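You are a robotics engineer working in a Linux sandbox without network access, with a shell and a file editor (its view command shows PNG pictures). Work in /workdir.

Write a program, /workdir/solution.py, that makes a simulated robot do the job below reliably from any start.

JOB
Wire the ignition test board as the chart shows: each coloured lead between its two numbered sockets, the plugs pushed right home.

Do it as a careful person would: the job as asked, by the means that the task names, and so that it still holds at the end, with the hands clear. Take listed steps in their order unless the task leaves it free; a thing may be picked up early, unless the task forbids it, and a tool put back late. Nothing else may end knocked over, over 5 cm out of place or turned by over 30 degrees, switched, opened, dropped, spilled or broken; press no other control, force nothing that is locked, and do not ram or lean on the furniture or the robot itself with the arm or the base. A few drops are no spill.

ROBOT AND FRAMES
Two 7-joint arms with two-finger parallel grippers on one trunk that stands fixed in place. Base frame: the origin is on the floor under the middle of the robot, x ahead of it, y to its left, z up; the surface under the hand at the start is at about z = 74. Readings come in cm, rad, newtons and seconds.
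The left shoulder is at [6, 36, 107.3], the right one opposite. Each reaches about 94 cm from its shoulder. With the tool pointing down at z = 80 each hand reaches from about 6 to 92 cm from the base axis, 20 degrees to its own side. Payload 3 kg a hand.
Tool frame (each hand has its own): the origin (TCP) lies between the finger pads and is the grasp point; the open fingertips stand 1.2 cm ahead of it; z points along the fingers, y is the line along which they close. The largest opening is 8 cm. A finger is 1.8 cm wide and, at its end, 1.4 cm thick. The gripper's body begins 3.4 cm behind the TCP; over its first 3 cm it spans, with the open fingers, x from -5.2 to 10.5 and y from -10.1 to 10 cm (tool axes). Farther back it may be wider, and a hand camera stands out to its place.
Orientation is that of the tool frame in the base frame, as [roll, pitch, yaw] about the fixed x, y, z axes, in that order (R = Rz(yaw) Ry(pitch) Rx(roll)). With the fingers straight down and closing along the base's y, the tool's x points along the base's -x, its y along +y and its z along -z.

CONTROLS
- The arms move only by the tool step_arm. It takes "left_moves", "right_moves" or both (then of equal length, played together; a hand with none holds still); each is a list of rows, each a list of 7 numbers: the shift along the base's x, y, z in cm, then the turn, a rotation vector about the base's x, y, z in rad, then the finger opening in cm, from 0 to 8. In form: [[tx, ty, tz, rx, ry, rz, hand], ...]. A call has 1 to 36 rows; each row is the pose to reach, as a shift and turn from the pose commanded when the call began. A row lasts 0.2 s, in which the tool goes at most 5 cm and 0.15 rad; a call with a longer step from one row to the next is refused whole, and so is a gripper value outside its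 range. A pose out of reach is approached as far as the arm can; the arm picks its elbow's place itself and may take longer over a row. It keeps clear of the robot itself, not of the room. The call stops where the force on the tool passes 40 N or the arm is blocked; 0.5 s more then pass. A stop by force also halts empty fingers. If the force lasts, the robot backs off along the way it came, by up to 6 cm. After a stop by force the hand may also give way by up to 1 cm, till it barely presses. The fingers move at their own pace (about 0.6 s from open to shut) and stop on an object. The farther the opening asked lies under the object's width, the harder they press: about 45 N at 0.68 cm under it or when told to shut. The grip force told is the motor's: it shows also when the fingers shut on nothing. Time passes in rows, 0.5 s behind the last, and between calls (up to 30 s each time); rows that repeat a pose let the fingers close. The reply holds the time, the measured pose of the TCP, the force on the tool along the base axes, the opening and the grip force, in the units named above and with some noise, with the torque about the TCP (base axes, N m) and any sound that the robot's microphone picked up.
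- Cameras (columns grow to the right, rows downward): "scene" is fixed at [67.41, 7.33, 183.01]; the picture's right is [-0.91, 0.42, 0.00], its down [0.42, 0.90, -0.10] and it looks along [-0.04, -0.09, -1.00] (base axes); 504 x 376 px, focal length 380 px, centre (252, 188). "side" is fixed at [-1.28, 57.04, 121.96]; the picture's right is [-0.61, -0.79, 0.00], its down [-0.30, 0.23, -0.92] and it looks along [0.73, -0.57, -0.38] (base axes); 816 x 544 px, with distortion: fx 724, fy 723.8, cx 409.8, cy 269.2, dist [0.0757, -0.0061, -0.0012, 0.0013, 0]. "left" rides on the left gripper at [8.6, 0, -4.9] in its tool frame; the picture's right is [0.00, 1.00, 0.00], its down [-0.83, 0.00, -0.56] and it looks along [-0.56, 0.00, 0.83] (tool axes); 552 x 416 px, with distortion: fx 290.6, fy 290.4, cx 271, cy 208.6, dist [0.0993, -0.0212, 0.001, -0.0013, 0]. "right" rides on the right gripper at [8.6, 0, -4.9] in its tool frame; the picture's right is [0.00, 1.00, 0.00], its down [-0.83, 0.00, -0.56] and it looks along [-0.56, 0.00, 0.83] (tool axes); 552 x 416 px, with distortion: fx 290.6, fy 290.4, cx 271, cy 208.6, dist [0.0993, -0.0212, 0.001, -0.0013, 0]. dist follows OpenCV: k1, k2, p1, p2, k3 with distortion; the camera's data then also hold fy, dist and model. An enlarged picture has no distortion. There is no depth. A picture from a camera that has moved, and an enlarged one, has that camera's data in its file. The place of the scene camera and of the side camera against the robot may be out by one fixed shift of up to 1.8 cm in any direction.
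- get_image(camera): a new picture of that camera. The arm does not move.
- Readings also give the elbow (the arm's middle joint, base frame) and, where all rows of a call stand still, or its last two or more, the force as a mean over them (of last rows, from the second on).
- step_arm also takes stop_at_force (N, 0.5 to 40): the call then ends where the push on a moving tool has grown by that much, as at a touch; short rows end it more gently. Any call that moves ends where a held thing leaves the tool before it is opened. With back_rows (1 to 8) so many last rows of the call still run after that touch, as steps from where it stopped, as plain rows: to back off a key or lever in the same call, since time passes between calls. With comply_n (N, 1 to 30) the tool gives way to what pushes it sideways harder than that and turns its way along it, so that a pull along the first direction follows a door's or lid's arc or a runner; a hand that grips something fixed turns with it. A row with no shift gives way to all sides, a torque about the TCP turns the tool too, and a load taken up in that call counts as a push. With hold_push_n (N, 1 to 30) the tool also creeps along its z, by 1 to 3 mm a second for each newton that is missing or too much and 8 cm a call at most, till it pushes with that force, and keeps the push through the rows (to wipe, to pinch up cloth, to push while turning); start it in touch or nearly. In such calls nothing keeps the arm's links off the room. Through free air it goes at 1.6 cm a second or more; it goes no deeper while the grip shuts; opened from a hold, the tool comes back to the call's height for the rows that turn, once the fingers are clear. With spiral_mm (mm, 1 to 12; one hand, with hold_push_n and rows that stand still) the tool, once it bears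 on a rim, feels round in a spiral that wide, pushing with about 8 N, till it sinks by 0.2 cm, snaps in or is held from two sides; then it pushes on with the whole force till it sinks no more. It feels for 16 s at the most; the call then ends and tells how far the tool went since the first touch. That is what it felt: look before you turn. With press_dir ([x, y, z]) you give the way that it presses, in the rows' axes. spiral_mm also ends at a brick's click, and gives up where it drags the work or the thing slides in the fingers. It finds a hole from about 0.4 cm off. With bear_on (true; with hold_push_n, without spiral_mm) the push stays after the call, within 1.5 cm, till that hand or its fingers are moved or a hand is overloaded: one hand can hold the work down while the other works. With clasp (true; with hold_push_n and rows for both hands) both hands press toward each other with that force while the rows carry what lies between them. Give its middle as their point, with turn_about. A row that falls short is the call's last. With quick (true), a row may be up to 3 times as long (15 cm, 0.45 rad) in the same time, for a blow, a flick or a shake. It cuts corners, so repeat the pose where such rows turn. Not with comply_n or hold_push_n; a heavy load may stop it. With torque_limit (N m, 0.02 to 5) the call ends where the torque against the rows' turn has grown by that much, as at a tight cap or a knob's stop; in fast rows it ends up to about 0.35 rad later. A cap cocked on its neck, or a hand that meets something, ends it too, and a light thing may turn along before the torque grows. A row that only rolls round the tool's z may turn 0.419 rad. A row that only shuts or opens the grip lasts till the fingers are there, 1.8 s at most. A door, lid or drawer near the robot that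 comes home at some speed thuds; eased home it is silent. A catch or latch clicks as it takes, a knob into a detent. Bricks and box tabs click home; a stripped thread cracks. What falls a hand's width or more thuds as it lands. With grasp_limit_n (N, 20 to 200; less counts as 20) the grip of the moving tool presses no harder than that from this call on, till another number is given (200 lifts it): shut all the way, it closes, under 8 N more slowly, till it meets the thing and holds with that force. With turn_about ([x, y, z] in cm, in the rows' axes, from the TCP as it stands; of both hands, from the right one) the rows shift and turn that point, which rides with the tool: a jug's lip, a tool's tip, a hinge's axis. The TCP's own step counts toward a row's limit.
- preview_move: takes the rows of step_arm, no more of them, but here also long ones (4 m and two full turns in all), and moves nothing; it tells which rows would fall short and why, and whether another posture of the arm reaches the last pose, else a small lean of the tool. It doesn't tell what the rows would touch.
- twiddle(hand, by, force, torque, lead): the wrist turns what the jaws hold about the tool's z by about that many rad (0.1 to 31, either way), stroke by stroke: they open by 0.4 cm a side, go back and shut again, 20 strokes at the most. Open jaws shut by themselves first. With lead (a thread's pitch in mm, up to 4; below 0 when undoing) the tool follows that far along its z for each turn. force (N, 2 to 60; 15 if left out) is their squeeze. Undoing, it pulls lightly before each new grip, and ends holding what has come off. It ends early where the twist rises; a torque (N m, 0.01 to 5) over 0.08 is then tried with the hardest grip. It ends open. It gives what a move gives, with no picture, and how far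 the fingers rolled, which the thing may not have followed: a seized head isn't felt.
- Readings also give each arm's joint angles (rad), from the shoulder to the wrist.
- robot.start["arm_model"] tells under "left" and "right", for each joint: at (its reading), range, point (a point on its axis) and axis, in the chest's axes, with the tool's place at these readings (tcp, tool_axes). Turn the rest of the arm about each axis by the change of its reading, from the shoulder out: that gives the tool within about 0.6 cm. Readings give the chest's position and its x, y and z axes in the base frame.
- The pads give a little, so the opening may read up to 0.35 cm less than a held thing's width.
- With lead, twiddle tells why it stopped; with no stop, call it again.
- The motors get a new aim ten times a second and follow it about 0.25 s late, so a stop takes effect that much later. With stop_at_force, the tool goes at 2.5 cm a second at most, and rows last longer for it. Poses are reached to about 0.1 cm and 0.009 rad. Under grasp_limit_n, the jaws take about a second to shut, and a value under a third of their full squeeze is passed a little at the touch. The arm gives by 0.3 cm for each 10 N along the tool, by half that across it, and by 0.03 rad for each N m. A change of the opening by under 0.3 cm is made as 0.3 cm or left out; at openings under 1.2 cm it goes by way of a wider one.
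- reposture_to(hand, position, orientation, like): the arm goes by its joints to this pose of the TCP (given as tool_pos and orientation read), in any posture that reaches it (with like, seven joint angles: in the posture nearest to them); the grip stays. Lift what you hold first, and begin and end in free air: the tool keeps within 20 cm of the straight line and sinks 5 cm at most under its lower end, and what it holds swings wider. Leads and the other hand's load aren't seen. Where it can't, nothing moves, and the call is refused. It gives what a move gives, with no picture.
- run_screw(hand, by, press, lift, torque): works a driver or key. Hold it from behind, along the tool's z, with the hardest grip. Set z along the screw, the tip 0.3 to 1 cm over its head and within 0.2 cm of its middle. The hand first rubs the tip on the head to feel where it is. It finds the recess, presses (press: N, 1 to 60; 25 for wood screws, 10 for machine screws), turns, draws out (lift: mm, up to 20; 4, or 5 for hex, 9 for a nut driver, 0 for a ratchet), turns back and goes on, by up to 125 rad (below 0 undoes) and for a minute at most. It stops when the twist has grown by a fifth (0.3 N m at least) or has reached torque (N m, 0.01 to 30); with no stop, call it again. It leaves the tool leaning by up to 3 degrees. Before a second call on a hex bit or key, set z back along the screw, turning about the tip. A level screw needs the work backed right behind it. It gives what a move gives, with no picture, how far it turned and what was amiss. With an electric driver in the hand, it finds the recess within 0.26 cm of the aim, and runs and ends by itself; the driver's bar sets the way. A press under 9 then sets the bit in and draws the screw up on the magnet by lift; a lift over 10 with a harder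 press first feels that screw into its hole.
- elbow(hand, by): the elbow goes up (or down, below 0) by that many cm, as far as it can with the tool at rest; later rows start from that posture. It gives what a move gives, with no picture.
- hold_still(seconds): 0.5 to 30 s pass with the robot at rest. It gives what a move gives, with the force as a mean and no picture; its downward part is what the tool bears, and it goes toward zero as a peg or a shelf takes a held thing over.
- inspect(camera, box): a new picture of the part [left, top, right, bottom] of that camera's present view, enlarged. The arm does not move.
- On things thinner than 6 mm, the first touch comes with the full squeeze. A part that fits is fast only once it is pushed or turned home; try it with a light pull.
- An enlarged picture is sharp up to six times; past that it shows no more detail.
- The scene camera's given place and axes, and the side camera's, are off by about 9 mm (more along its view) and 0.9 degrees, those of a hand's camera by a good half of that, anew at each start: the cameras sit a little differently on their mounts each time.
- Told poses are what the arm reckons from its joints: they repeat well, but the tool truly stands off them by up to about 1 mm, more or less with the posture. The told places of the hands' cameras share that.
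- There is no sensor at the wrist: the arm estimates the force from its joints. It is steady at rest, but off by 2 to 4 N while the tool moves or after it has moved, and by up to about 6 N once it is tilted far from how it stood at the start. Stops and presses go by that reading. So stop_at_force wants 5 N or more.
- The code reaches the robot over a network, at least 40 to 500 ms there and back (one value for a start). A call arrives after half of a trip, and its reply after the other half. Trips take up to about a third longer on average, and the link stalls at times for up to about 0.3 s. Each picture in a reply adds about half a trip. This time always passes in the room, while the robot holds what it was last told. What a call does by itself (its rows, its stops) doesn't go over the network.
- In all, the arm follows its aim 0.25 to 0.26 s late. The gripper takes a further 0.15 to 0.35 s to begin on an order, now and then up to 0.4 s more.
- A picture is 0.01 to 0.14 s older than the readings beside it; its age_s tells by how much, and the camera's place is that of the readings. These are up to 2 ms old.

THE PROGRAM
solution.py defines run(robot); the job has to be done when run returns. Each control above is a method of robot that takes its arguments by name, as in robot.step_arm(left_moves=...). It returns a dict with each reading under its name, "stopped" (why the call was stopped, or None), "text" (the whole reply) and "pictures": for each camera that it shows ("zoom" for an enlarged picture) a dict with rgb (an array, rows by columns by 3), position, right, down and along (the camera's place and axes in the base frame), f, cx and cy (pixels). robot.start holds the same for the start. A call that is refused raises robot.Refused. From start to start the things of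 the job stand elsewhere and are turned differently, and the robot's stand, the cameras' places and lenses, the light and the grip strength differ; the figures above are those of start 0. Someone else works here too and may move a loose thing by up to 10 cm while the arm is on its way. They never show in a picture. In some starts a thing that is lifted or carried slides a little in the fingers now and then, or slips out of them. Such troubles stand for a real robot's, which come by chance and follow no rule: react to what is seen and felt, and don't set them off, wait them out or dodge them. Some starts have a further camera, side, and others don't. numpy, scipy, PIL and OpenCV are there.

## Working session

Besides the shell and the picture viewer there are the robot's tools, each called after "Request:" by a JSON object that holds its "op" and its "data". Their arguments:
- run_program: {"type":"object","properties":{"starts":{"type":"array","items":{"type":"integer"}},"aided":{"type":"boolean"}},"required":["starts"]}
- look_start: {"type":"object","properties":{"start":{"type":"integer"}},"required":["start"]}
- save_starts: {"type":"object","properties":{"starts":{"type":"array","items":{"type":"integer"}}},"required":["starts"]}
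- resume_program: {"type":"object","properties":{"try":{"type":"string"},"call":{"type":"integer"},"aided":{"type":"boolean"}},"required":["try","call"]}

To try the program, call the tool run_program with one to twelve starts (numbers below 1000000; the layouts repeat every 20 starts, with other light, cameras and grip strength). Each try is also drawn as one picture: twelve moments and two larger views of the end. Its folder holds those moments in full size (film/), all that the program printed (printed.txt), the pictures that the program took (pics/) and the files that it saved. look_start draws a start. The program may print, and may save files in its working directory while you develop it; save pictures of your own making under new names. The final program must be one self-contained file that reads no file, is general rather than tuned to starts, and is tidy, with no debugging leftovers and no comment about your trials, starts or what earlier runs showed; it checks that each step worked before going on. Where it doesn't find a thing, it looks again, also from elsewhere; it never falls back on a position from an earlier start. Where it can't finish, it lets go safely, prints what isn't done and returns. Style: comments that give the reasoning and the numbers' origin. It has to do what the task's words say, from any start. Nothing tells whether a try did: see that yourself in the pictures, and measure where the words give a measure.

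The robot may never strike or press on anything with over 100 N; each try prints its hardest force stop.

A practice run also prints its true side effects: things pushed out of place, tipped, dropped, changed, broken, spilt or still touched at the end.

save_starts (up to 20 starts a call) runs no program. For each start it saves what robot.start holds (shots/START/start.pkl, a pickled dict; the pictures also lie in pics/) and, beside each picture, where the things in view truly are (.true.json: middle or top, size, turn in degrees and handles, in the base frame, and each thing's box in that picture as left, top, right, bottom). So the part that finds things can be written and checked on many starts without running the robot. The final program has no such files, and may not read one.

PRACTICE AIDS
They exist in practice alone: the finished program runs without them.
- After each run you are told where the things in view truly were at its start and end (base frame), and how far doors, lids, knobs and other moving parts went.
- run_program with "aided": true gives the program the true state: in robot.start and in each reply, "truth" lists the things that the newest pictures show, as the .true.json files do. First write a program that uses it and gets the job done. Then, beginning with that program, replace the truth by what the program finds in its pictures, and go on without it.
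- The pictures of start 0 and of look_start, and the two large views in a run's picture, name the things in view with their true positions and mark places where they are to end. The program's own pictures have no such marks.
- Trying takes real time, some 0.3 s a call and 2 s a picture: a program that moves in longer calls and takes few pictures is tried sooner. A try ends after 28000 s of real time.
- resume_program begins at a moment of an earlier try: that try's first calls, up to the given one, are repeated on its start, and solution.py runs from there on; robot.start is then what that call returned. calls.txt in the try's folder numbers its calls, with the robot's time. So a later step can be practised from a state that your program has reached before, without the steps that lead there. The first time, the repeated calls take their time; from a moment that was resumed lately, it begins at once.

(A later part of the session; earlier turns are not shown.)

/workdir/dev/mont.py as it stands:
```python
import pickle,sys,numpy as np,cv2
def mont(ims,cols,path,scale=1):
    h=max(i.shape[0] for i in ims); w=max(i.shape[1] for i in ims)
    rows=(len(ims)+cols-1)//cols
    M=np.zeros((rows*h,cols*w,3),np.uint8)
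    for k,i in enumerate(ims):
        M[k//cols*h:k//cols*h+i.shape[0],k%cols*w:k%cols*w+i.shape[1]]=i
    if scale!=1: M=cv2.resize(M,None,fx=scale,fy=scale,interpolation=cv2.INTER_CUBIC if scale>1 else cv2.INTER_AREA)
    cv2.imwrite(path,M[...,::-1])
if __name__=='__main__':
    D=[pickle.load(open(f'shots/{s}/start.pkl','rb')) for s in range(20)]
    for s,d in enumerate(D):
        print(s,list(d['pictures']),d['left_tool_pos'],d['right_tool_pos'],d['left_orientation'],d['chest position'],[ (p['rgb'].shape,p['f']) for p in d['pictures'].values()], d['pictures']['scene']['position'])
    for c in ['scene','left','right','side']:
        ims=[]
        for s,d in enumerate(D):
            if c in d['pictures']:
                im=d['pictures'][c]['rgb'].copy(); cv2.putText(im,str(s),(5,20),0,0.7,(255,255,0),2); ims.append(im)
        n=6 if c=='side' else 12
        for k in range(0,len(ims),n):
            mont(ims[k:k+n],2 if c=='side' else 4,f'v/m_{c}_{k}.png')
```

Request:
{"op": "run_program", "data": {"starts": [2,22,42,62,82,102], "aided": true}}

```text
start 2: the program ran to its end; ended at 56 s after 40 calls; force stops 1, the hardest at 40 N; side effects: tb board is still touched; picture: runs/007_start2/film.png
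truly, at the start (base frame, cm): red lead middle [44.7, 30.4, 74.3]; red plug middle [42.8, 18.7, 74.6], turned -177.0 degrees; red plug middle [48.0, 19.1, 74.6], turned 4.0 degrees; blue lead middle [58.8, 31.4, 74.3]; blue plug middle [54.2, 20.5, 74.6], turned 170.0 degrees; blue plug middle [59.3, 19.6, 74.6], turned 170.0 degrees; white lead middle [70.7, 30.4, 74.2]; white plug middle [64.5, 20.7, 74.6], turned 153.0 degrees; white plug middle [69.2, 18.3, 74.6], turned -27.0 degrees; yellow lead middle [40.1, -47.3, 74.3]; yellow plug middle [41.5, -35.6, 74.6], turned 160.0 degrees; yellow plug middle [46.4, -37.3, 74.6], turned -19.0 degrees; green lead middle [51.9, -43.5, 74.3]; green plug middle [51.2, -31.7, 74.6], turned 171.0 degrees; green plug middle [56.3, -32.5, 74.6], turned -9.0 degrees; black lead middle [64.1, -47.5, 74.3]
truly, at the end (base frame, cm): red lead middle [38.4, 17.8, 74.2]; red plug middle [47.9, 14.7, 74.6], turned -85.0 degrees; red plug middle [51.2, 16.8, 74.6], turned -102.0 degrees; blue lead middle [58.8, 31.4, 74.3]; blue plug middle [54.2, 20.5, 74.6], turned 170.0 degrees; blue plug middle [59.3, 19.6, 74.6], turned 170.0 degrees; white lead middle [70.7, 30.4, 74.2]; white plug middle [64.5, 20.7, 74.6], turned 153.0 degrees; white plug middle [69.2, 18.3, 74.6], turned -27.0 degrees; yellow lead middle [40.1, -47.3, 74.3]; yellow plug middle [41.5, -35.6, 74.6], turned 160.0 degrees; yellow plug middle [46.4, -37.3, 74.6], turned -19.0 degrees; green lead middle [51.9, -43.5, 74.3]; green plug middle [51.2, -31.7, 74.6], turned 171.0 degrees; green plug middle [56.3, -32.5, 74.6], turned -9.0 degrees; black lead middle [64.1, -47.5, 74.3]
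left [42.79 18.9  90.  ] [42.76, 18.87, 90.0] [0.117, -0.103, 0.33, 2.704, 0.059, 0.539, 1.794] [10.21, 32.81, 139.5]
right [ 45 -15  95] [45.05, -14.97, 95.07] [0.164, 0.216, -0.155, 2.569, 1.593, 1.595, 0.36] [20.79, -34.81, 136.41]
1.09
axis [-1.57009246e-16 -7.07106781e-01  7.07106781e-01] cornerdir [-1.88737914e-16  8.50000000e-01 -5.50000000e-01]
left [45.   19.22 93.76] [45.09, 19.21, 93.75] [0.258, -0.11, -0.068, 2.651, 1.171, 0.848, 0.836] [10.7, 35.32, 139.59]
right [45. 11. 97.] [44.97, 11.05, 97.11] [0.471, 0.335, 0.175, 2.293, 2.119, 1.229, 0.401] [21.51, -26.49, 134.49]
[([45.1, 18.6, 93.4], 76.0, 137), ([48.8, 18.8, 74.6], 5.0, 90)] [45. 17. 95.]
0.41
left [45.   19.85 95.03] [44.98, 19.87, 95.13] [0.133, 0.108, -0.213, 2.597, 1.435, 1.464, 0.433] [17.6, 36.21, 137.8]
right [45.08 16.77 95.69] [45.05, 16.77, 95.71] [0.784, 0.333, 0.148, 2.059, 1.374, 0.408, 1.267] [17.92, -22.39, 134.51]
[([45.0, 17.1, 92.7], 79.0, 179), ([51.6, 17.2, 74.6], 62.0, 90)]
0.0
[([47.9, 14.7, 74.6], -85.0, 90), ([51.2, 16.8, 74.6], -102.0, 90)]
(0.4, 0) tip [ 0.39 -0.02 -1.48] [-0.4, 0.4, 5.9] False  [([47.9, 14.7, 74.6], -85.0, 90)]
(0.3, 0) tip [ 0.27 -0.03 -1.47] [0.2, -1.7, 0.1] False stopped in row 8 (left hand): the force on the tool passed its limit at 40 N (the readings are from after the stop); the commanded pose is now the mea [([47.9, 14.7, 74.6], -85.0, 90)]
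(0.2, 0) tip [ 0.2   0.02 -1.49] [-0.4, 0.1, 4.5] False  [([47.9, 14.7, 74.6], -85.0, 90)]
(0.1, 0) tip [ 0.09 -0.06 -1.47] [0.4, 1.0, 4.0] False  [([47.9, 14.7, 74.6], -85.0, 90)]

start 22: the program ran to its end; ended at 57 s after 36 calls; force stops 0; side effects: tb board is still touched; picture: runs/007_start22/film.png
truly, at the start (base frame, cm): red lead middle [44.7, 30.4, 74.3]; red plug middle [42.8, 18.7, 74.6], turned -177.0 degrees; red plug middle [48.0, 19.1, 74.6], turned 4.0 degrees; blue lead middle [58.8, 31.4, 74.3]; blue plug middle [54.2, 20.5, 74.6], turned 170.0 degrees; blue plug middle [59.3, 19.6, 74.6], turned 170.0 degrees; white lead middle [70.7, 30.3, 74.2]; white plug middle [64.5, 20.7, 74.6], turned 153.0 degrees; white plug middle [69.2, 18.3, 74.6], turned -27.0 degrees; yellow lead middle [40.1, -47.3, 74.3]; yellow plug middle [41.5, -35.6, 74.6], turned 160.0 degrees; yellow plug middle [46.4, -37.3, 74.6], turned -19.0 degrees; green lead middle [51.9, -43.5, 74.3]; green plug middle [51.2, -31.7, 74.6], turned 171.0 degrees; green plug middle [56.3, -32.6, 74.6], turned -9.0 degrees; black lead middle [64.1, -47.5, 74.3]
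truly, at the end (base frame, cm): red lead middle [38.3, 18.3, 74.2]; red plug middle [47.6, 15.9, 74.6], turned -80.0 degrees; red plug middle [51.3, 17.6, 74.6], turned -98.0 degrees; blue lead middle [58.8, 31.4, 74.3]; blue plug middle [54.2, 20.5, 74.6], turned 170.0 degrees; blue plug middle [59.3, 19.6, 74.6], turned 170.0 degrees; white lead middle [70.7, 30.3, 74.2]; white plug middle [64.5, 20.7, 74.6], turned 153.0 degrees; white plug middle [69.2, 18.3, 74.6], turned -27.0 degrees; yellow lead middle [40.1, -47.3, 74.3]; yellow plug middle [41.5, -35.6, 74.6], turned 160.0 degrees; yellow plug middle [46.4, -37.3, 74.6], turned -19.0 degrees; green lead middle [51.9, -43.5, 74.3]; green plug middle [51.2, -31.7, 74.6], turned 171.0 degrees; green plug middle [56.3, -32.6, 74.6], turned -9.0 degrees; black lead middle [64.1, -47.5, 74.3]
left [42.79 18.9  90.  ] [42.83, 18.93, 90.04] [0.23, -0.099, 0.209, 2.705, 0.042, 0.536, 1.799] [10.38, 33.2, 139.5]
right [ 45 -15  95] [44.97, -15.03, 95.03] [0.134, 0.216, -0.127, 2.573, 1.595, 1.592, 0.354] [20.78, -35.09, 136.4]
1.05
axis [-1.57009246e-16 -7.07106781e-01  7.07106781e-01] cornerdir [-1.88737914e-16  8.50000000e-01 -5.50000000e-01]
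left [45.   19.18 93.71] [45.03, 19.18, 93.7] [0.332, -0.113, -0.134, 2.655, 1.164, 0.831, 0.841] [10.71, 35.59, 139.59]
right [45. 11. 97.] [44.99, 11.03, 97.0] [0.445, 0.342, 0.201, 2.292, 2.119, 1.227, 0.396] [21.71, -26.7, 134.39]
[([45.0, 18.6, 93.4], 77.0, 135), ([48.8, 18.8, 74.6], 5.0, 90)] [45. 17. 95.]
0.39
left [45.   19.85 95.03] [45.02, 19.89, 95.07] [0.199, 0.113, -0.281, 2.595, 1.44, 1.473, 0.429] [17.71, 36.0, 137.8]
right [45.01 16.8  95.66] [45.03, 16.82, 95.66] [0.763, 0.337, 0.168, 2.058, 1.353, 0.412, 1.274] [18.11, -22.52, 134.39]
[([45.0, 17.1, 92.7], 81.0, 180), ([51.6, 17.0, 74.6], 60.0, 90)]
0.0
[([47.6, 15.9, 74.6], -80.0, 90), ([51.3, 17.6, 74.6], -98.0, 90)]
(0, 0.35) tip [ 0.01  0.36 -1.54] [0.8, -0.4, 2.5] False  [([47.6, 15.9, 74.6], -80.0, 90)]
(0, 0.25) tip [ 0.04  0.25 -1.55] [0.7, 0.3, 2.4] False  [([47.6, 15.9, 74.6], -80.0, 90)]
(0, 0.15) tip [ 0.03  0.08 -1.52] [0.9, 0.3, 2.7] False  [([47.6, 15.9, 74.6], -80.0, 90)]

start 42: the program ran to its end; ended at 43 s after 28 calls; force stops 1, the hardest at 40 N; side effects: tb board is still touched; picture: runs/007_start42/film.png
truly, at the start (base frame, cm): red lead middle [44.7, 30.4, 74.3]; red plug middle [42.8, 18.7, 74.6], turned -177.0 degrees; red plug middle [48.0, 19.1, 74.6], turned 4.0 degrees; blue lead middle [58.8, 31.4, 74.3]; blue plug middle [54.2, 20.5, 74.6], turned 170.0 degrees; blue plug middle [59.3, 19.6, 74.6], turned 170.0 degrees; white lead middle [70.7, 30.3, 74.2]; white plug middle [64.5, 20.7, 74.6], turned 153.0 degrees; white plug middle [69.2, 18.3, 74.6], turned -27.0 degrees; yellow lead middle [40.1, -47.3, 74.3]; yellow plug middle [41.5, -35.6, 74.6], turned 160.0 degrees; yellow plug middle [46.4, -37.3, 74.6], turned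 -19.0 degrees; green lead middle [51.9, -43.5, 74.3]; green plug middle [51.2, -31.7, 74.6], turned 171.0 degrees; green plug middle [56.3, -32.6, 74.6], turned -9.0 degrees; black lead middle [64.1, -47.5, 74.3]
truly, at the end (base frame, cm): red lead middle [41.8, 12.8, 75.1]; red plug middle [51.6, 17.5, 74.7], turned 115.0 degrees; red plug middle [53.1, 15.4, 74.6], turned 96.0 degrees; blue lead middle [58.8, 31.4, 74.3]; blue plug middle [54.2, 20.5, 74.6], turned 170.0 degrees; blue plug middle [59.3, 19.6, 74.6], turned 170.0 degrees; white lead middle [70.7, 30.3, 74.2]; white plug middle [64.5, 20.7, 74.6], turned 153.0 degrees; white plug middle [69.2, 18.3, 74.6], turned -27.0 degrees; yellow lead middle [40.1, -47.3, 74.3]; yellow plug middle [41.5, -35.6, 74.6], turned 160.0 degrees; yellow plug middle [46.4, -37.3, 74.6], turned -19.0 degrees; green lead middle [51.9, -43.5, 74.3]; green plug middle [51.2, -31.7, 74.6], turned 171.0 degrees; green plug middle [56.3, -32.6, 74.6], turned -9.0 degrees; black lead middle [64.1, -47.5, 74.3]
left [42.79 18.9  90.  ] [42.78, 18.89, 90.04] [0.206, -0.099, 0.237, 2.704, 0.038, 0.539, 1.803] [10.29, 33.09, 139.5]
right [ 45 -15  95] [45.04, -15.05, 95.02] [0.152, 0.222, -0.147, 2.567, 1.592, 1.602, 0.354] [20.91, -34.9, 136.3]
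1.06
axis [-1.57009246e-16 -7.07106781e-01  7.07106781e-01] cornerdir [-1.88737914e-16  8.50000000e-01 -5.50000000e-01]
left [45.   19.26 93.8 ] [45.01, 19.24, 93.85] [0.312, -0.115, -0.12, 2.653, 1.154, 0.846, 0.843] [10.58, 35.59, 139.58]
right [45. 11. 97.] [44.95, 11.0, 97.01] [0.461, 0.339, 0.183, 2.295, 2.119, 1.234, 0.396] [21.59, -26.6, 134.41]
[([45.1, 18.1, 93.3], 79.0, 161), ([50.6, 16.4, 74.6], 28.0, 90)] [45. 17. 95.]
0.42
left [45.   19.85 95.03] [45.05, 19.9, 95.04] [0.185, 0.117, -0.267, 2.592, 1.438, 1.475, 0.436] [17.8, 35.99, 137.8]
right [44.99 16.81 95.66] [45.04, 16.87, 95.71] [0.784, 0.335, 0.147, 2.058, 1.354, 0.41, 1.285] [17.92, -22.41, 134.49]
[([45.0, 16.6, 93.0], 78.0, 154), ([53.2, 16.0, 74.6], 90.0, 90)]
0.0
[([51.6, 17.5, 74.7], 115.0, 85), ([53.1, 15.4, 74.6], 96.0, 90)]
   TEXT ['the left tool went since the first touch: [0.15, 0.02, 0.05]', 'stops so far: 1, the hardest at 40 N', 'stopped in row 5 (left hand): the force on the tool passed its limit at 40 N (the readings are from after the stop); the commanded pose is now the measured one']
42.7
(0.3, 0.2) tip [ 0.42  0.21 -1.49] [-1.1, 1.6, -1.7] False stopped in row 5 (left hand): the force on the tool passed its limit at 40 N (the readings are from after the stop); the commanded pose is now the mea [([51.6, 17.5, 74.7], 115.0, 85)]

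start 62: the program ran to its end; ended at 22 s after 14 calls; force stops 0; side effects: none; picture: runs/007_start62/film.png
truly, at the start (base frame, cm): red lead middle [44.7, 30.4, 74.3]; red plug middle [42.8, 18.7, 74.6], turned -177.0 degrees; red plug middle [48.0, 19.1, 74.6], turned 4.0 degrees; blue lead middle [58.8, 31.4, 74.3]; blue plug middle [54.2, 20.5, 74.6], turned 170.0 degrees; blue plug middle [59.3, 19.6, 74.6], turned 170.0 degrees; white lead middle [70.7, 30.3, 74.2]; white plug middle [64.5, 20.7, 74.6], turned 153.0 degrees; white plug middle [69.2, 18.3, 74.6], turned -27.0 degrees; yellow lead middle [40.1, -47.3, 74.3]; yellow plug middle [41.5, -35.6, 74.6], turned 160.0 degrees; yellow plug middle [46.4, -37.3, 74.6], turned -19.0 degrees; green lead middle [51.9, -43.5, 74.3]; green plug middle [51.2, -31.7, 74.6], turned 171.0 degrees; green plug middle [56.3, -32.6, 74.6], turned -9.0 degrees; black lead middle [64.1, -47.5, 74.3]
truly, at the end (base frame, cm): red lead middle [44.7, 30.4, 74.3]; red plug middle [42.8, 18.7, 74.6], turned -177.0 degrees; red plug middle [48.0, 19.1, 74.6], turned 4.0 degrees; blue lead middle [58.8, 31.4, 74.3]; blue plug middle [54.2, 20.5, 74.6], turned 170.0 degrees; blue plug middle [59.3, 19.6, 74.6], turned 170.0 degrees; white lead middle [70.7, 30.3, 74.2]; white plug middle [64.5, 20.7, 74.6], turned 153.0 degrees; white plug middle [69.2, 18.3, 74.6], turned -27.0 degrees; yellow lead middle [40.1, -47.3, 74.3]; yellow plug middle [41.5, -35.6, 74.6], turned 160.0 degrees; yellow plug middle [46.4, -37.3, 74.6], turned -19.0 degrees; green lead middle [51.9, -42.3, 74.3]; green plug middle [51.4, -30.5, 74.6], turned 168.0 degrees; green plug middle [56.4, -31.4, 74.6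], turned -9.0 degrees; black lead middle [55.1, -46.0, 74.4]
touch [ 62.3  -55.31  75.2 ]
0.23

start 82: the program ran to its end; ended at 24 s after 14 calls; force stops 0; side effects: none; picture: runs/007_start82/film.png
truly, at the start (base frame, cm): red lead middle [44.7, 30.4, 74.3]; red plug middle [42.8, 18.7, 74.6], turned -177.0 degrees; red plug middle [48.0, 19.1, 74.6], turned 4.0 degrees; blue lead middle [58.8, 31.4, 74.3]; blue plug middle [54.2, 20.5, 74.6], turned 170.0 degrees; blue plug middle [59.3, 19.6, 74.6], turned 170.0 degrees; white lead middle [70.7, 30.4, 74.2]; white plug middle [64.5, 20.7, 74.6], turned 153.0 degrees; white plug middle [69.2, 18.3, 74.6], turned -27.0 degrees; yellow lead middle [40.1, -47.3, 74.3]; yellow plug middle [41.5, -35.6, 74.6], turned 160.0 degrees; yellow plug middle [46.4, -37.3, 74.6], turned -19.0 degrees; green lead middle [51.9, -43.5, 74.3]; green plug middle [51.2, -31.7, 74.6], turned 171.0 degrees; green plug middle [56.3, -32.5, 74.6], turned -9.0 degrees; black lead middle [64.1, -47.5, 74.3]
truly, at the end (base frame, cm): red lead middle [44.7, 30.4, 74.3]; red plug middle [42.8, 18.7, 74.6], turned -177.0 degrees; red plug middle [48.0, 19.1, 74.6], turned 4.0 degrees; blue lead middle [58.8, 31.4, 74.3]; blue plug middle [54.2, 20.5, 74.6], turned 170.0 degrees; blue plug middle [59.3, 19.6, 74.6], turned 170.0 degrees; white lead middle [70.7, 30.4, 74.2]; white plug middle [64.5, 20.7, 74.6], turned 153.0 degrees; white plug middle [69.2, 18.3, 74.6], turned -27.0 degrees; yellow lead middle [40.1, -47.3, 74.3]; yellow plug middle [41.5, -35.6, 74.6], turned 160.0 degrees; yellow plug middle [46.4, -37.3, 74.6], turned -19.0 degrees; green lead middle [51.9, -43.5, 74.3];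 green plug middle [51.2, -31.7, 74.6], turned 171.0 degrees; green plug middle [56.3, -32.5, 74.6], turned 171.0 degrees; black lead middle [54.7, -45.9, 74.4]
touch [ 62.26 -55.37  75.18]
0.21

start 102: the program ran to its end; ended at 29 s after 14 calls; force stops 0; side effects: none; picture: runs/007_start102/film.png
truly, at the start (base frame, cm): red lead middle [44.7, 30.4, 74.3]; red plug middle [42.8, 18.7, 74.6], turned -177.0 degrees; red plug middle [48.0, 19.1, 74.6], turned 4.0 degrees; blue lead middle [58.8, 31.4, 74.3]; blue plug middle [54.2, 20.5, 74.6], turned 170.0 degrees; blue plug middle [59.3, 19.6, 74.6], turned 170.0 degrees; white lead middle [70.7, 30.4, 74.2]; white plug middle [64.5, 20.7, 74.6], turned 153.0 degrees; white plug middle [69.2, 18.3, 74.6], turned -27.0 degrees; yellow lead middle [40.1, -47.3, 74.3]; yellow plug middle [41.5, -35.6, 74.6], turned 160.0 degrees; yellow plug middle [46.4, -37.3, 74.6], turned -19.0 degrees; green lead middle [51.9, -43.5, 74.3]; green plug middle [51.2, -31.7, 74.6], turned 171.0 degrees; green plug middle [56.3, -32.5, 74.6], turned -9.0 degrees; black lead middle [64.1, -47.5, 74.3]
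truly, at the end (base frame, cm): red lead middle [44.7, 30.4, 74.3]; red plug middle [42.8, 18.7, 74.6], turned -177.0 degrees; red plug middle [48.0, 19.1, 74.6], turned 4.0 degrees; blue lead middle [58.8, 31.4, 74.3]; blue plug middle [54.2, 20.5, 74.6], turned 170.0 degrees; blue plug middle [59.3, 19.6, 74.6], turned 170.0 degrees; white lead middle [70.7, 30.4, 74.2]; white plug middle [64.5, 20.7, 74.6], turned 153.0 degrees; white plug middle [69.2, 18.3, 74.6], turned -27.0 degrees; yellow lead middle [40.1, -47.3, 74.3]; yellow plug middle [41.5, -35.6, 74.6], turned 160.0 degrees; yellow plug middle [46.4, -37.3, 74.6], turned 159.0 degrees; green lead middle [52.2, -42.4, 74.3]; green plug middle [51.5, -30.5, 74.6], turned 169.0 degrees; green plug middle [56.4, -31.8, 74.6], turned 177.0 degrees; black lead middle [50.7, -44.1, 74.4]
touch [ 62.24 -55.37  75.2 ]
0.22
```

```bash
cd /workdir && ls -la . dev runs v | head -120 && cat dev/base0.py
```

```text
.:
total 40
drwxr-xr-x  8 agent agent 4096 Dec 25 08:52 .
drwxr-xr-x 22 root  root  4096 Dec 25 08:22 ..
drwxr-xr-x  2 agent agent 4096 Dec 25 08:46 dev
drwxr-xr-x  2 agent agent 4096 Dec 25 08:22 pics
drwxr-xr-x 14 agent agent 4096 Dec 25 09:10 runs
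drwxr-xr-x 22 agent agent 4096 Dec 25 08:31 shots
-rw-r--r--  1 agent agent 7087 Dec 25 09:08 solution.py
drwxr-xr-x  3 agent agent 4096 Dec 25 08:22 start0
drwxr-xr-x  2 agent agent 4096 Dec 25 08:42 v

dev:
total 40
drwxr-xr-x 2 agent agent 4096 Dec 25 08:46 .
drwxr-xr-x 8 agent agent 4096 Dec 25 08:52 ..
-rw-r--r-- 1 agent agent 3531 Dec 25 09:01 base0.py
-rw-r--r-- 1 agent agent 1268 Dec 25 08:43 geo0.py
-rw-r--r-- 1 agent agent  430 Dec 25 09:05 m.py
-rw-r--r-- 1 agent agent 1193 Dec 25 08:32 mont.py
-rw-r--r-- 1 agent agent 2135 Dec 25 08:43 t1.py
-rw-r--r-- 1 agent agent 2066 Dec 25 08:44 t2.py
-rw-r--r-- 1 agent agent 1564 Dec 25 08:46 t3.py
-rw-r--r-- 1 agent agent  553 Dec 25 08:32 truths.py

runs:
total 56
drwxr-xr-x 14 agent agent 4096 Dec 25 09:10 .
drwxr-xr-x  8 agent agent 4096 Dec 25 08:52 ..
drwxr-xr-x  4 agent agent 4096 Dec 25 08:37 002_start2
drwxr-xr-x  4 agent agent 4096 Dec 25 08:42 003_start2
drwxr-xr-x  4 agent agent 4096 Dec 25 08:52 004_start2
drwxr-xr-x  4 agent agent 4096 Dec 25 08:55 005_start2
drwxr-xr-x  4 agent agent 4096 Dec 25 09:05 006_start2
drwxr-xr-x  4 agent agent 4096 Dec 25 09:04 006_start22
drwxr-xr-x  4 agent agent 4096 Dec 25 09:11 007_start102
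drwxr-xr-x  4 agent agent 4096 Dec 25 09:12 007_start2
drwxr-xr-x  4 agent agent 4096 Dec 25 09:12 007_start22
drwxr-xr-x  4 agent agent 4096 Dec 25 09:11 007_start42
drwxr-xr-x  4 agent agent 4096 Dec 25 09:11 007_start62
drwxr-xr-x  4 agent agent 4096 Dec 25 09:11 007_start82

v:
total 36104
drwxr-xr-x 2 agent agent    4096 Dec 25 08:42 .
drwxr-xr-x 8 agent agent    4096 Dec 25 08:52 ..
-rw-r--r-- 1 agent agent 2761049 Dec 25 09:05 a.png
-rw-r--r-- 1 agent agent 2223766 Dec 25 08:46 b.png
-rw-r--r-- 1 agent agent 3702100 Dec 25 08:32 m_left_0.png
-rw-r--r-- 1 agent agent 2633257 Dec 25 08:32 m_left_12.png
-rw-r--r-- 1 agent agent 4045569 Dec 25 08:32 m_right_0.png
-rw-r--r-- 1 agent agent 2485789 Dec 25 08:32 m_right_12.png
-rw-r--r-- 1 agent agent 3623079 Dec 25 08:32 m_scene_0.png
-rw-r--r-- 1 agent agent 2464547 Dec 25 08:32 m_scene_12.png
-rw-r--r-- 1 agent agent 3856997 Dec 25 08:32 m_side_0.png
-rw-r--r-- 1 agent agent 4011756 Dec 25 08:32 m_side_12.png
-rw-r--r-- 1 agent agent 1275366 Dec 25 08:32 m_side_18.png
-rw-r--r-- 1 agent agent 3861369 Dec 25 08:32 m_side_6.png
import numpy as np, pickle, os, time
from scipy.spatial.transform import Rotation as Rot
DOWN=np.diag([-1.,1,-1])
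def rz(a): return Rot.from_euler('z',a,degrees=True).as_matrix()
def ry(a): return Rot.from_euler('y',a,degrees=True).as_matrix()
def rx(a): return Rot.from_euler('x',a,degrees=True).as_matrix()
def ori(yaw,lean):
    # lean>0: fingers point away from camera side (camera low); lean<0 camera high
    return rz(yaw)@ry(-lean)@DOWN
class X:
    def __init__(s,robot):
        s.r=robot; s.last=robot.start; s.g={h:robot.start[h+'_width'] for h in('left','right')}; s.log=[]
        s.g={h:min(8,v) for h,v in s.g.items()}
    def pose(s,h):
        return np.array(s.last[h+'_tool_pos']),Rot.from_euler('xyz',s.last[h+'_orientation']).as_matrix()
    def go(s,h,p=None,R=None,g=None,v=3.,n=None,show=True,hold=0,**kw):
        p0,R0=s.pose(h)
        p=p0 if p is None else np.array(p,float); R=R0 if R is None else R
        if g is not None: s.g[h]=g
        rv=Rot.from_matrix(R@R0.T).as_rotvec(); d=p-p0
        n=n or max(1,int(np.ceil(max(np.linalg.norm(d)/v,np.linalg.norm(rv)/.12))))
        rows=[[*map(float,d*k/n),*map(float,rv*k/n),s.g[h]] for k in range(1,n+1)]
        rows+=[rows[-1]]*hold
        s.last=s.r.step_arm(**{h+'_moves':rows},**kw)
        if show:
            l=s.last
            print(h,'->',np.round(p,2),'got',l[h+'_tool_pos'],'rot err',np.round(Rot.from_matrix(s.pose(h)[1]@R.T).as_rotvec(),3),'F',l[h+'_contact_force'],'w',l[h+'_width'],l[h+'_grasp_force'],'q',l[h+'_joint angles'],'stop',l['stopped'],list(l.get('pictures',{})))
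        return s.last
    def pic(s,c,box=None,tag=''):
        r=s.r.get_image(camera=c) if box is None else s.r.inspect(camera=c,box=box)
        s.log.append((tag,c,box,{k:v for k,v in r.items()}))
        return r
    def save(s): pickle.dump(s.log,open('log.pkl','wb'))
    def look(s,h,cam,tgt,yaw=None,**kw):
        # put hand h's camera at cam, looking at tgt
        d=np.array(tgt,float)-cam; el=np.degrees(np.arctan2(np.hypot(d[0],d[1]),-d[2])); yaw=np.degrees(np.arctan2(d[1],d[0]))
        R=ori(yaw,el-34.1); return s.go(h,np.array(cam)-R@[8.6,0,-4.9],R,**kw)
    def zoom(s,c,P,half=50,tag=''):
        p,R=s.pose(c); q=R.T@(np.array(P)-p)-[8.6,0,-4.9]
        al=q@[-.56,0,.83]; u=271+290*q[1]/al; v=208+290*(q@[-.83,0,-.56])/al
        u=np.clip(u,half*1.33,551-half*1.33); v=np.clip(v,half,415-half)
        return s.pic(c,[int(u-half*1.33),int(v-half),int(u+half*1.33),int(v+half)],tag)
S2=np.array([[47.9,9.117],[48.128,5.721],[48.333,2.32],[50.876,-8.625],[49.864,-20.208],[40.032,6.882],[40.26,3.483],[40.775,-4.203],[41.003,-7.581],[41.233,-10.968],[41.462,-14.357],[41.89,-20.744]])
def tr(r,name):
    return [(t['centre'],t['yaw'],t['tilt']) for t in r.get('truth',[]) if t['name']==name]
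def go2(x,T,v=3.,hold=0):
    D={}; n=1
    for h,(p,R,g) in T.items():
        p0,R0=x.pose(h); rv=Rot.from_matrix(R@R0.T).as_rotvec(); d=np.array(p)-p0; D[h]=(d,rv)
        if g is not None: x.g[h]=g
        n=max(n,int(np.ceil(max(np.linalg.norm(d)/v,np.linalg.norm(rv)/.12))))
    x.last=x.r.step_arm(**{h+'_moves':[[*map(float,d*min(k,n)/n),*map(float,rv*min(k,n)/n),x.g[h]] for k in range(1,n+1+hold)] for h,(d,rv) in D.items()})
    for h,(p,R,g) in T.items(): print(h,np.round(p,2),x.last[h+'_tool_pos'],x.last[h+'_joint angles'],x.last[h+'_elbow'])
    say(x.last)
def say(r):
    t=[l for l in r['text'].split('\n') if not l.startswith(('left_','right_','chest','left joints','right joints','t:'))]
    if t: print('   TEXT',t)
```

```bash
cd /workdir && cat dev/geo0.py && cat dev/t1.py && cat dev/m.py && cat solution.py | tail -120
```

```text
import numpy as np, cv2, pickle
from scipy.spatial.transform import Rotation as Rot
class Cam:
    def __init__(s,p):
        s.rgb=p['rgb']; s.t=np.array(p['position'],float); R=np.array([p['right'],p['down'],p['along']],float).T
        u,_,v=np.linalg.svd(R); s.R=u@v
        s.K=np.array([[p['f'],0,p['cx']],[0,p.get('fy',p['f']),p['cy']],[0,0,1.]]); s.d=np.array(p.get('dist',np.zeros(5)),float)
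    def proj(s,P):
        P=np.atleast_2d(P); Q=(P-s.t)@s.R
        return cv2.projectPoints(Q.reshape(-1,1,3),np.zeros(3),np.zeros(3),s.K,s.d)[0].reshape(-1,2)
    def rays(s,uv):
        n=cv2.undistortPoints(np.array(uv,float).reshape(-1,1,2),s.K,s.d).reshape(-1,2)
        return np.c_[n,np.ones(len(n))]@s.R.T
    def plane(s,uv,val,ax=2):
        r=s.rays(uv); return s.t+r*((val-s.t[ax])/r[:,ax])[:,None]
    def ortho(s,z,x0,x1,y0,y1,res):
        xs=np.arange(x1,x0,-1/res); ys=np.arange(y1,y0,-1/res)
        X,Y=np.meshgrid(xs,ys,indexing='ij'); uv=s.proj(np.c_[X.ravel(),Y.ravel(),np.full(X.size,z)]).astype(np.float32)
        return cv2.remap(s.rgb,uv[:,0].reshape(X.shape),uv[:,1].reshape(X.shape),cv2.INTER_CUBIC)
def load(run):
    return [(t,c,b,Cam(list(r['pictures'].values())[0]),r) for t,c,b,r in pickle.load(open(f'runs/{run}/log.pkl','rb'))]
import sys; sys.path.insert(0,'dev')
from geo0 import *
from scipy.optimize import least_squares
L=load('003_start2')
np.set_printoptions(precision=3,suppress=True,linewidth=150)
def holes(c):
    g=cv2.cvtColor(c.rgb,cv2.COLOR_RGB2GRAY).astype(np.float32)
    bg=cv2.morphologyEx(g,cv2.MORPH_CLOSE,np.ones((25,25)))
    m=((g<0.55*bg)&(bg>150)).astype(np.uint8)
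    n,lab,st,ce=cv2.connectedComponentsWithStats(m)
    out=[]
    for i in range(1,n):
        if not 20<st[i,4]<500: continue
        uv=np.argwhere(lab==i)[:,::-1]; P=c.plane(uv,78)[:,:2]; ev=np.sqrt(np.linalg.eigvalsh(np.cov(P.T)))*4
        a=np.abs(np.linalg.det(c.plane([ce[i]+[1,0],ce[i]+[0,1]],78)[:,:2]-c.plane([ce[i]],78)[:,:2]))*len(uv)
        if ev[0]>0.5 and ev[1]<0.9 and a/(np.pi/4*ev[0]*ev[1])>0.93: out.append((ce[i],P.mean(0),ev))
    return out
B=[(l[1],l[3]) for l in L if l[0]=='board']
for h,c in B[:0]:
    for o in holes(c): print(o)
    print()
pickle.dump([(h,holes(c)) for h,c in B],open('/tmp/h.pkl','wb'))
H=[(h,c,holes(c)) for h,c in B]
ref=np.array([o[1] for o in H[0][2]]); num=[6,7,8,9,10,11,12,1,2,3,5,4]
S0=np.zeros((12,3)); 
for n,p in zip(num,ref): S0[n-1]=[*p,78]
obs=[]
for h,c,hs in H:
    ids=[];uv=[]
    for o in hs:
        d=np.linalg.norm(S0[:,:2]-o[1],axis=1)
        if d.min()<1.5: ids.append(d.argmin()); uv.append(o[0])
    if ids: obs.append((h,c,np.array(ids),np.array(uv)))
import copy
def corr(c,e):
    c=copy.copy(c); c.t=c.t+c.R@e[:3]; c.R=c.R@Rot.from_rotvec(e[3:6]).as_matrix(); return c
def res(x,w=False):
    S=x[:36].reshape(12,3); E={'left':x[36:42],'right':x[42:48]}; o=x[48:50]
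    r=[(corr(c,E[h]).proj(S[ids])-o-uv) for h,c,ids,uv in obs]
    if w: return r
    return np.r_[np.concatenate(r).ravel(),o*3]
f=least_squares(res,np.r_[S0.ravel(),np.zeros(14)])
print('rms',np.sqrt(np.mean(f.fun**2))); print(f.x[:36].reshape(12,3)); print(f.x[36:])
for r in res(f.x,True): print(len(r),r.mean(0),r.std(0))
S=f.x[:36].reshape(12,3); u=S[5]-S[11]; a=np.arctan2(u[1],u[0])-np.pi/2; print(np.degrees(a))
Rb=Rot.from_euler('z',a).as_matrix(); print((S-S[8])@Rb)
pickle.dump((f.x,a),open('/tmp/cal.pkl','wb'))
import sys,cv2,numpy as np
sys.path.insert(0,'dev')
from mont import mont
# usage: m.py out cols width files...
ims=[]; W=int(sys.argv[3])
for f in sys.argv[4:]:
    im=cv2.imread(f)[...,::-1].copy(); s=W/im.shape[1]; im=cv2.resize(im,None,fx=s,fy=s,interpolation=cv2.INTER_AREA if s<1 else cv2.INTER_CUBIC); cv2.putText(im,f.split('/')[-1][:-4],(3,12),0,0.45,(255,255,0),1); ims.append(im)
mont(ims,int(sys.argv[2]),sys.argv[1])
def ry(a): return Rot.from_euler('y',a,degrees=True).as_matrix()
def rx(a): return Rot.from_euler('x',a,degrees=True).as_matrix()
def ori(yaw,lean):
    # lean>0: fingers point away from camera side (camera low); lean<0 camera high
    return rz(yaw)@ry(-lean)@DOWN
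class X:
    def __init__(s,robot):
        s.r=robot; s.last=robot.start; s.g={h:robot.start[h+'_width'] for h in('left','right')}; s.log=[]
        s.g={h:min(8,v) for h,v in s.g.items()}
    def pose(s,h):
        return np.array(s.last[h+'_tool_pos']),Rot.from_euler('xyz',s.last[h+'_orientation']).as_matrix()
    def go(s,h,p=None,R=None,g=None,v=3.,n=None,show=True,hold=0,**kw):
        p0,R0=s.pose(h)
        p=p0 if p is None else np.array(p,float); R=R0 if R is None else R
        if g is not None: s.g[h]=g
        rv=Rot.from_matrix(R@R0.T).as_rotvec(); d=p-p0
        n=n or max(1,int(np.ceil(max(np.linalg.norm(d)/v,np.linalg.norm(rv)/.12))))
        rows=[[*map(float,d*k/n),*map(float,rv*k/n),s.g[h]] for k in range(1,n+1)]
        rows+=[rows[-1]]*hold
        s.last=s.r.step_arm(**{h+'_moves':rows},**kw)
        if show:
            l=s.last
            print(h,'->',np.round(p,2),'got',l[h+'_tool_pos'],'rot err',np.round(Rot.from_matrix(s.pose(h)[1]@R.T).as_rotvec(),3),'F',l[h+'_contact_force'],'w',l[h+'_width'],l[h+'_grasp_force'],'q',l[h+'_joint angles'],'stop',l['stopped'],list(l.get('pictures',{})))
        return s.last
    def pic(s,c,box=None,tag=''):
        r=s.r.get_image(camera=c) if box is None else s.r.inspect(camera=c,box=box)
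        s.log.append((tag,c,box,{k:v for k,v in r.items()}))
        return r
    def save(s): pickle.dump(s.log,open('log.pkl','wb'))
    def look(s,h,cam,tgt,yaw=None,**kw):
        # put hand h's camera at cam, looking at tgt
        d=np.array(tgt,float)-cam; el=np.degrees(np.arctan2(np.hypot(d[0],d[1]),-d[2])); yaw=np.degrees(np.arctan2(d[1],d[0]))
        R=ori(yaw,el-34.1); return s.go(h,np.array(cam)-R@[8.6,0,-4.9],R,**kw)
    def zoom(s,c,P,half=50,tag=''):
        p,R=s.pose(c); q=R.T@(np.array(P)-p)-[8.6,0,-4.9]
        al=q@[-.56,0,.83]; u=271+290*q[1]/al; v=208+290*(q@[-.83,0,-.56])/al
        u=np.clip(u,half*1.33,551-half*1.33); v=np.clip(v,half,415-half)
        return s.pic(c,[int(u-half*1.33),int(v-half),int(u+half*1.33),int(v+half)],tag)
S2=np.array([[47.9,9.117],[48.128,5.721],[48.333,2.32],[50.876,-8.625],[49.864,-20.208],[40.032,6.882],[40.26,3.483],[40.775,-4.203],[41.003,-7.581],[41.233,-10.968],[41.462,-14.357],[41.89,-20.744]])
def tr(r,name):
    return [(t['centre'],t['yaw'],t['tilt']) for t in r.get('truth',[]) if t['name']==name]
def go2(x,T,v=3.,hold=0):
    D={}; n=1
    for h,(p,R,g) in T.items():
        p0,R0=x.pose(h); rv=Rot.from_matrix(R@R0.T).as_rotvec(); d=np.array(p)-p0; D[h]=(d,rv)
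        if g is not None: x.g[h]=g
        n=max(n,int(np.ceil(max(np.linalg.norm(d)/v,np.linalg.norm(rv)/.12))))
    x.last=x.r.step_arm(**{h+'_moves':[[*map(float,d*min(k,n)/n),*map(float,rv*min(k,n)/n),x.g[h]] for k in range(1,n+1+hold)] for h,(d,rv) in D.items()})
    for h,(p,R,g) in T.items(): print(h,np.round(p,2),x.last[h+'_tool_pos'],x.last[h+'_joint angles'],x.last[h+'_elbow'])
    say(x.last)
def say(r):
    t=[l for l in r['text'].split('\n') if not l.startswith(('left_','right_','chest','left joints','right joints','t:'))]
    if t: print('   TEXT',t)
def run(robot):
    x=X(robot); var=int(os.getcwd().split('start')[-1])//20
    import builtins
    _go=x.go
    x.go=lambda *a,**k:_go(*a,show=False,**k)
    x.go('right',[40,-30,105])
    if var>=3:
        U=np.array([62.3,-55.4,74.]); R=ori(-15,0)
        x.go('right',U+[-5,0,22],R,g=3); x.pic('right')
        x.go('right',U+[0,0,3],R); x.pic('right')
        x.go('right',U+[0,0,.7],R,n=8,stop_at_force=6); p,_=x.pose('right'); print('touch',p)
        x.go('right',p+[0,0,.03],R,g=0,hold=2); print(x.last['right_width'])
        R2=ori(0,0)
        if var==3:
            x.go('right',U+[0,0,4],R,v=1.5); x.go('right',U+[-12,4,4],R2,v=1.5); x.pic('side'); x.go('right',U+[-12,4,1.5],R2,v=1.5)
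        if var==4:
            x.go('right',U+[0,3,10],R,v=1.5); x.go('right',U+[-12,8,10],R2,v=1.5); x.pic('side'); x.go('right',U+[-12,4,1.5],R2,v=1.5)
        if var==5:
            x.go('right',U+[-3,10,23],R,v=1.5); x.go('right',U+[-12,22,23],R2,v=1.5); x.pic('side'); x.go('right',U+[-12,4,1.5],R2,v=1.5)
        x.go('right',g=3,hold=1); x.go('right',[50,-42,100],ori(0,-25),g=8); x.pic('right'); x.save(); return
    c=np.array([42.8,18.7,74.6]); a=np.array([np.sin(np.radians(3.5)),-np.cos(np.radians(3.5)),0])
    R=ori(93.5,0); g=c-0.2*a
    R=ori(80,0)
    go2(x,{'left':([*g[:2],90],R,3),'right':([45,-15,95],ori(-90,-90),2.5)})
    x.go('left',[*g[:2],76.2],R,v=2)
    x.go('left',[*g[:2],75.3],R)
    x.go('left',g=0,hold=1); print(x.last['left_width'])
    p,R1=x.pose('left'); tip=np.array([2.45,0,p[2]-74.6]); 
    x.go('left',p+[0,0,8])
    V=np.array([45,17,95.]); RA=ori(90,-45); RB=ori(-90,-90); ax=RA[:,0]
    pin=V-ax*.3
    # B's pad corner on the pin
    cor=np.array([-.55,0,.85]); print('axis',ax,'cornerdir',RB@cor)
    go2(x,{'left':(V-RA@tip,RA,None),'right':(V+[0,-6,2],RB,None)},v=2)
    print(tr(x.pic('right'),'red plug'),V)
    say(x.go('right',V-ax*.35-RB@cor,RB,v=1)); x.go('right',V-ax*.35-RB@cor,RB)
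    x.zoom('right',V,60)
    x.go('right',g=0,hold=1); print(x.last['right_width'])
    x.go('left',g=2.2,hold=1); x.pic('left')
    tipB=RB.T@(V-x.pose('right')[0]); RB=ori(-90,-45)
    RA=ori(90,-80); tip=np.array([np.sin(np.radians(10)),0,np.cos(np.radians(10))])*2.65+[0,0,.2]
    go2(x,{'left':(V-RA@tip,RA,None),'right':(V-RB@tipB,RB,None)})
    x.go('left',V-RA@tip,RA)
    print(tr(x.pic('left'),'red plug')); x.pic('side')
    x.go('left',g=0,hold=1); print(x.last['left_width'])
    x.go('right',g=2.5,hold=1)
    say(x.go('right',V+[0,-10,6],RB))
    print(tr(x.pic('right'),'red plug'))
    x.go('right',[45,-25,100],ori(0,0))
    R2=ori(45,10); S=np.r_[S2[0],77.9]
    x.go('left',S+[0,0,5]-R2@tip,R2,v=1.5)
    def rep(r,t):
        p,R1=x.pose('left'); print(t,'tip',np.round(p+R1@tip-S,2),r['left_contact_force'],'snap' in r['text'],(r['stopped'] or '')[:150],tr(x.pic('left'),'red plug')[:1])
    def pull():
        p,R1=x.pose('left')
        for k in range(1,8):
            r=x.go('left',p+[0,0,.25*k],R1,hold=1); print('  pull',round(r['left_tool_pos'][2]-p[2],2),r['left_contact_force'][2],end='')
        say(r); print()
    for off in [[(.4,0),(.3,0),(.2,0),(.1,0)],[(0,.35),(0,.25),(0,.15)],[(.3,.2)]][var]:
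        o=np.r_[off,0]
        x.go('left',S+o+[0,0,.5]-R2@tip,R2,v=1.5); x.go('left',S+o+[0,0,.3]-R2@tip,R2,v=1.5)
        if var==2:
            r=x.go('left',n=5,hold_push_n=20,spiral_mm=5,press_dir=[0,0,-1]); say(r); print(r['t'])
        else: r=x.go('left',S+o+[0,0,-1.6]-R2@tip,R2,n=8,stop_at_force=20)
        rep(r,off)
        if 'snap' in r['text']: pull()
    x.save()
```

```bash
cd /workdir && ls runs/007_start62/pics runs/007_start102/pics; python3 dev/m.py v/a.png 3 600 runs/007_start62/pics/*.png runs/007_start82/pics/*.png runs/007_start102/pics/*.png 2>&1 | tail -3
```

```text
runs/007_start102/pics:
000_left.json
000_left.png
000_right.json
000_right.png
000_scene.json
000_scene.png
000_side.json
000_side.png
004_right.json
004_right.png
006_right.json
006_right.png
013_side.json
013_side.png
018_right.json
018_right.png

runs/007_start62/pics:
000_left.json
000_left.png
000_right.json
000_right.png
000_scene.json
000_scene.png
000_side.json
000_side.png
003_right.json
003_right.png
006_right.json
006_right.png
012_side.json
012_side.png
017_right.json
017_right.png
```

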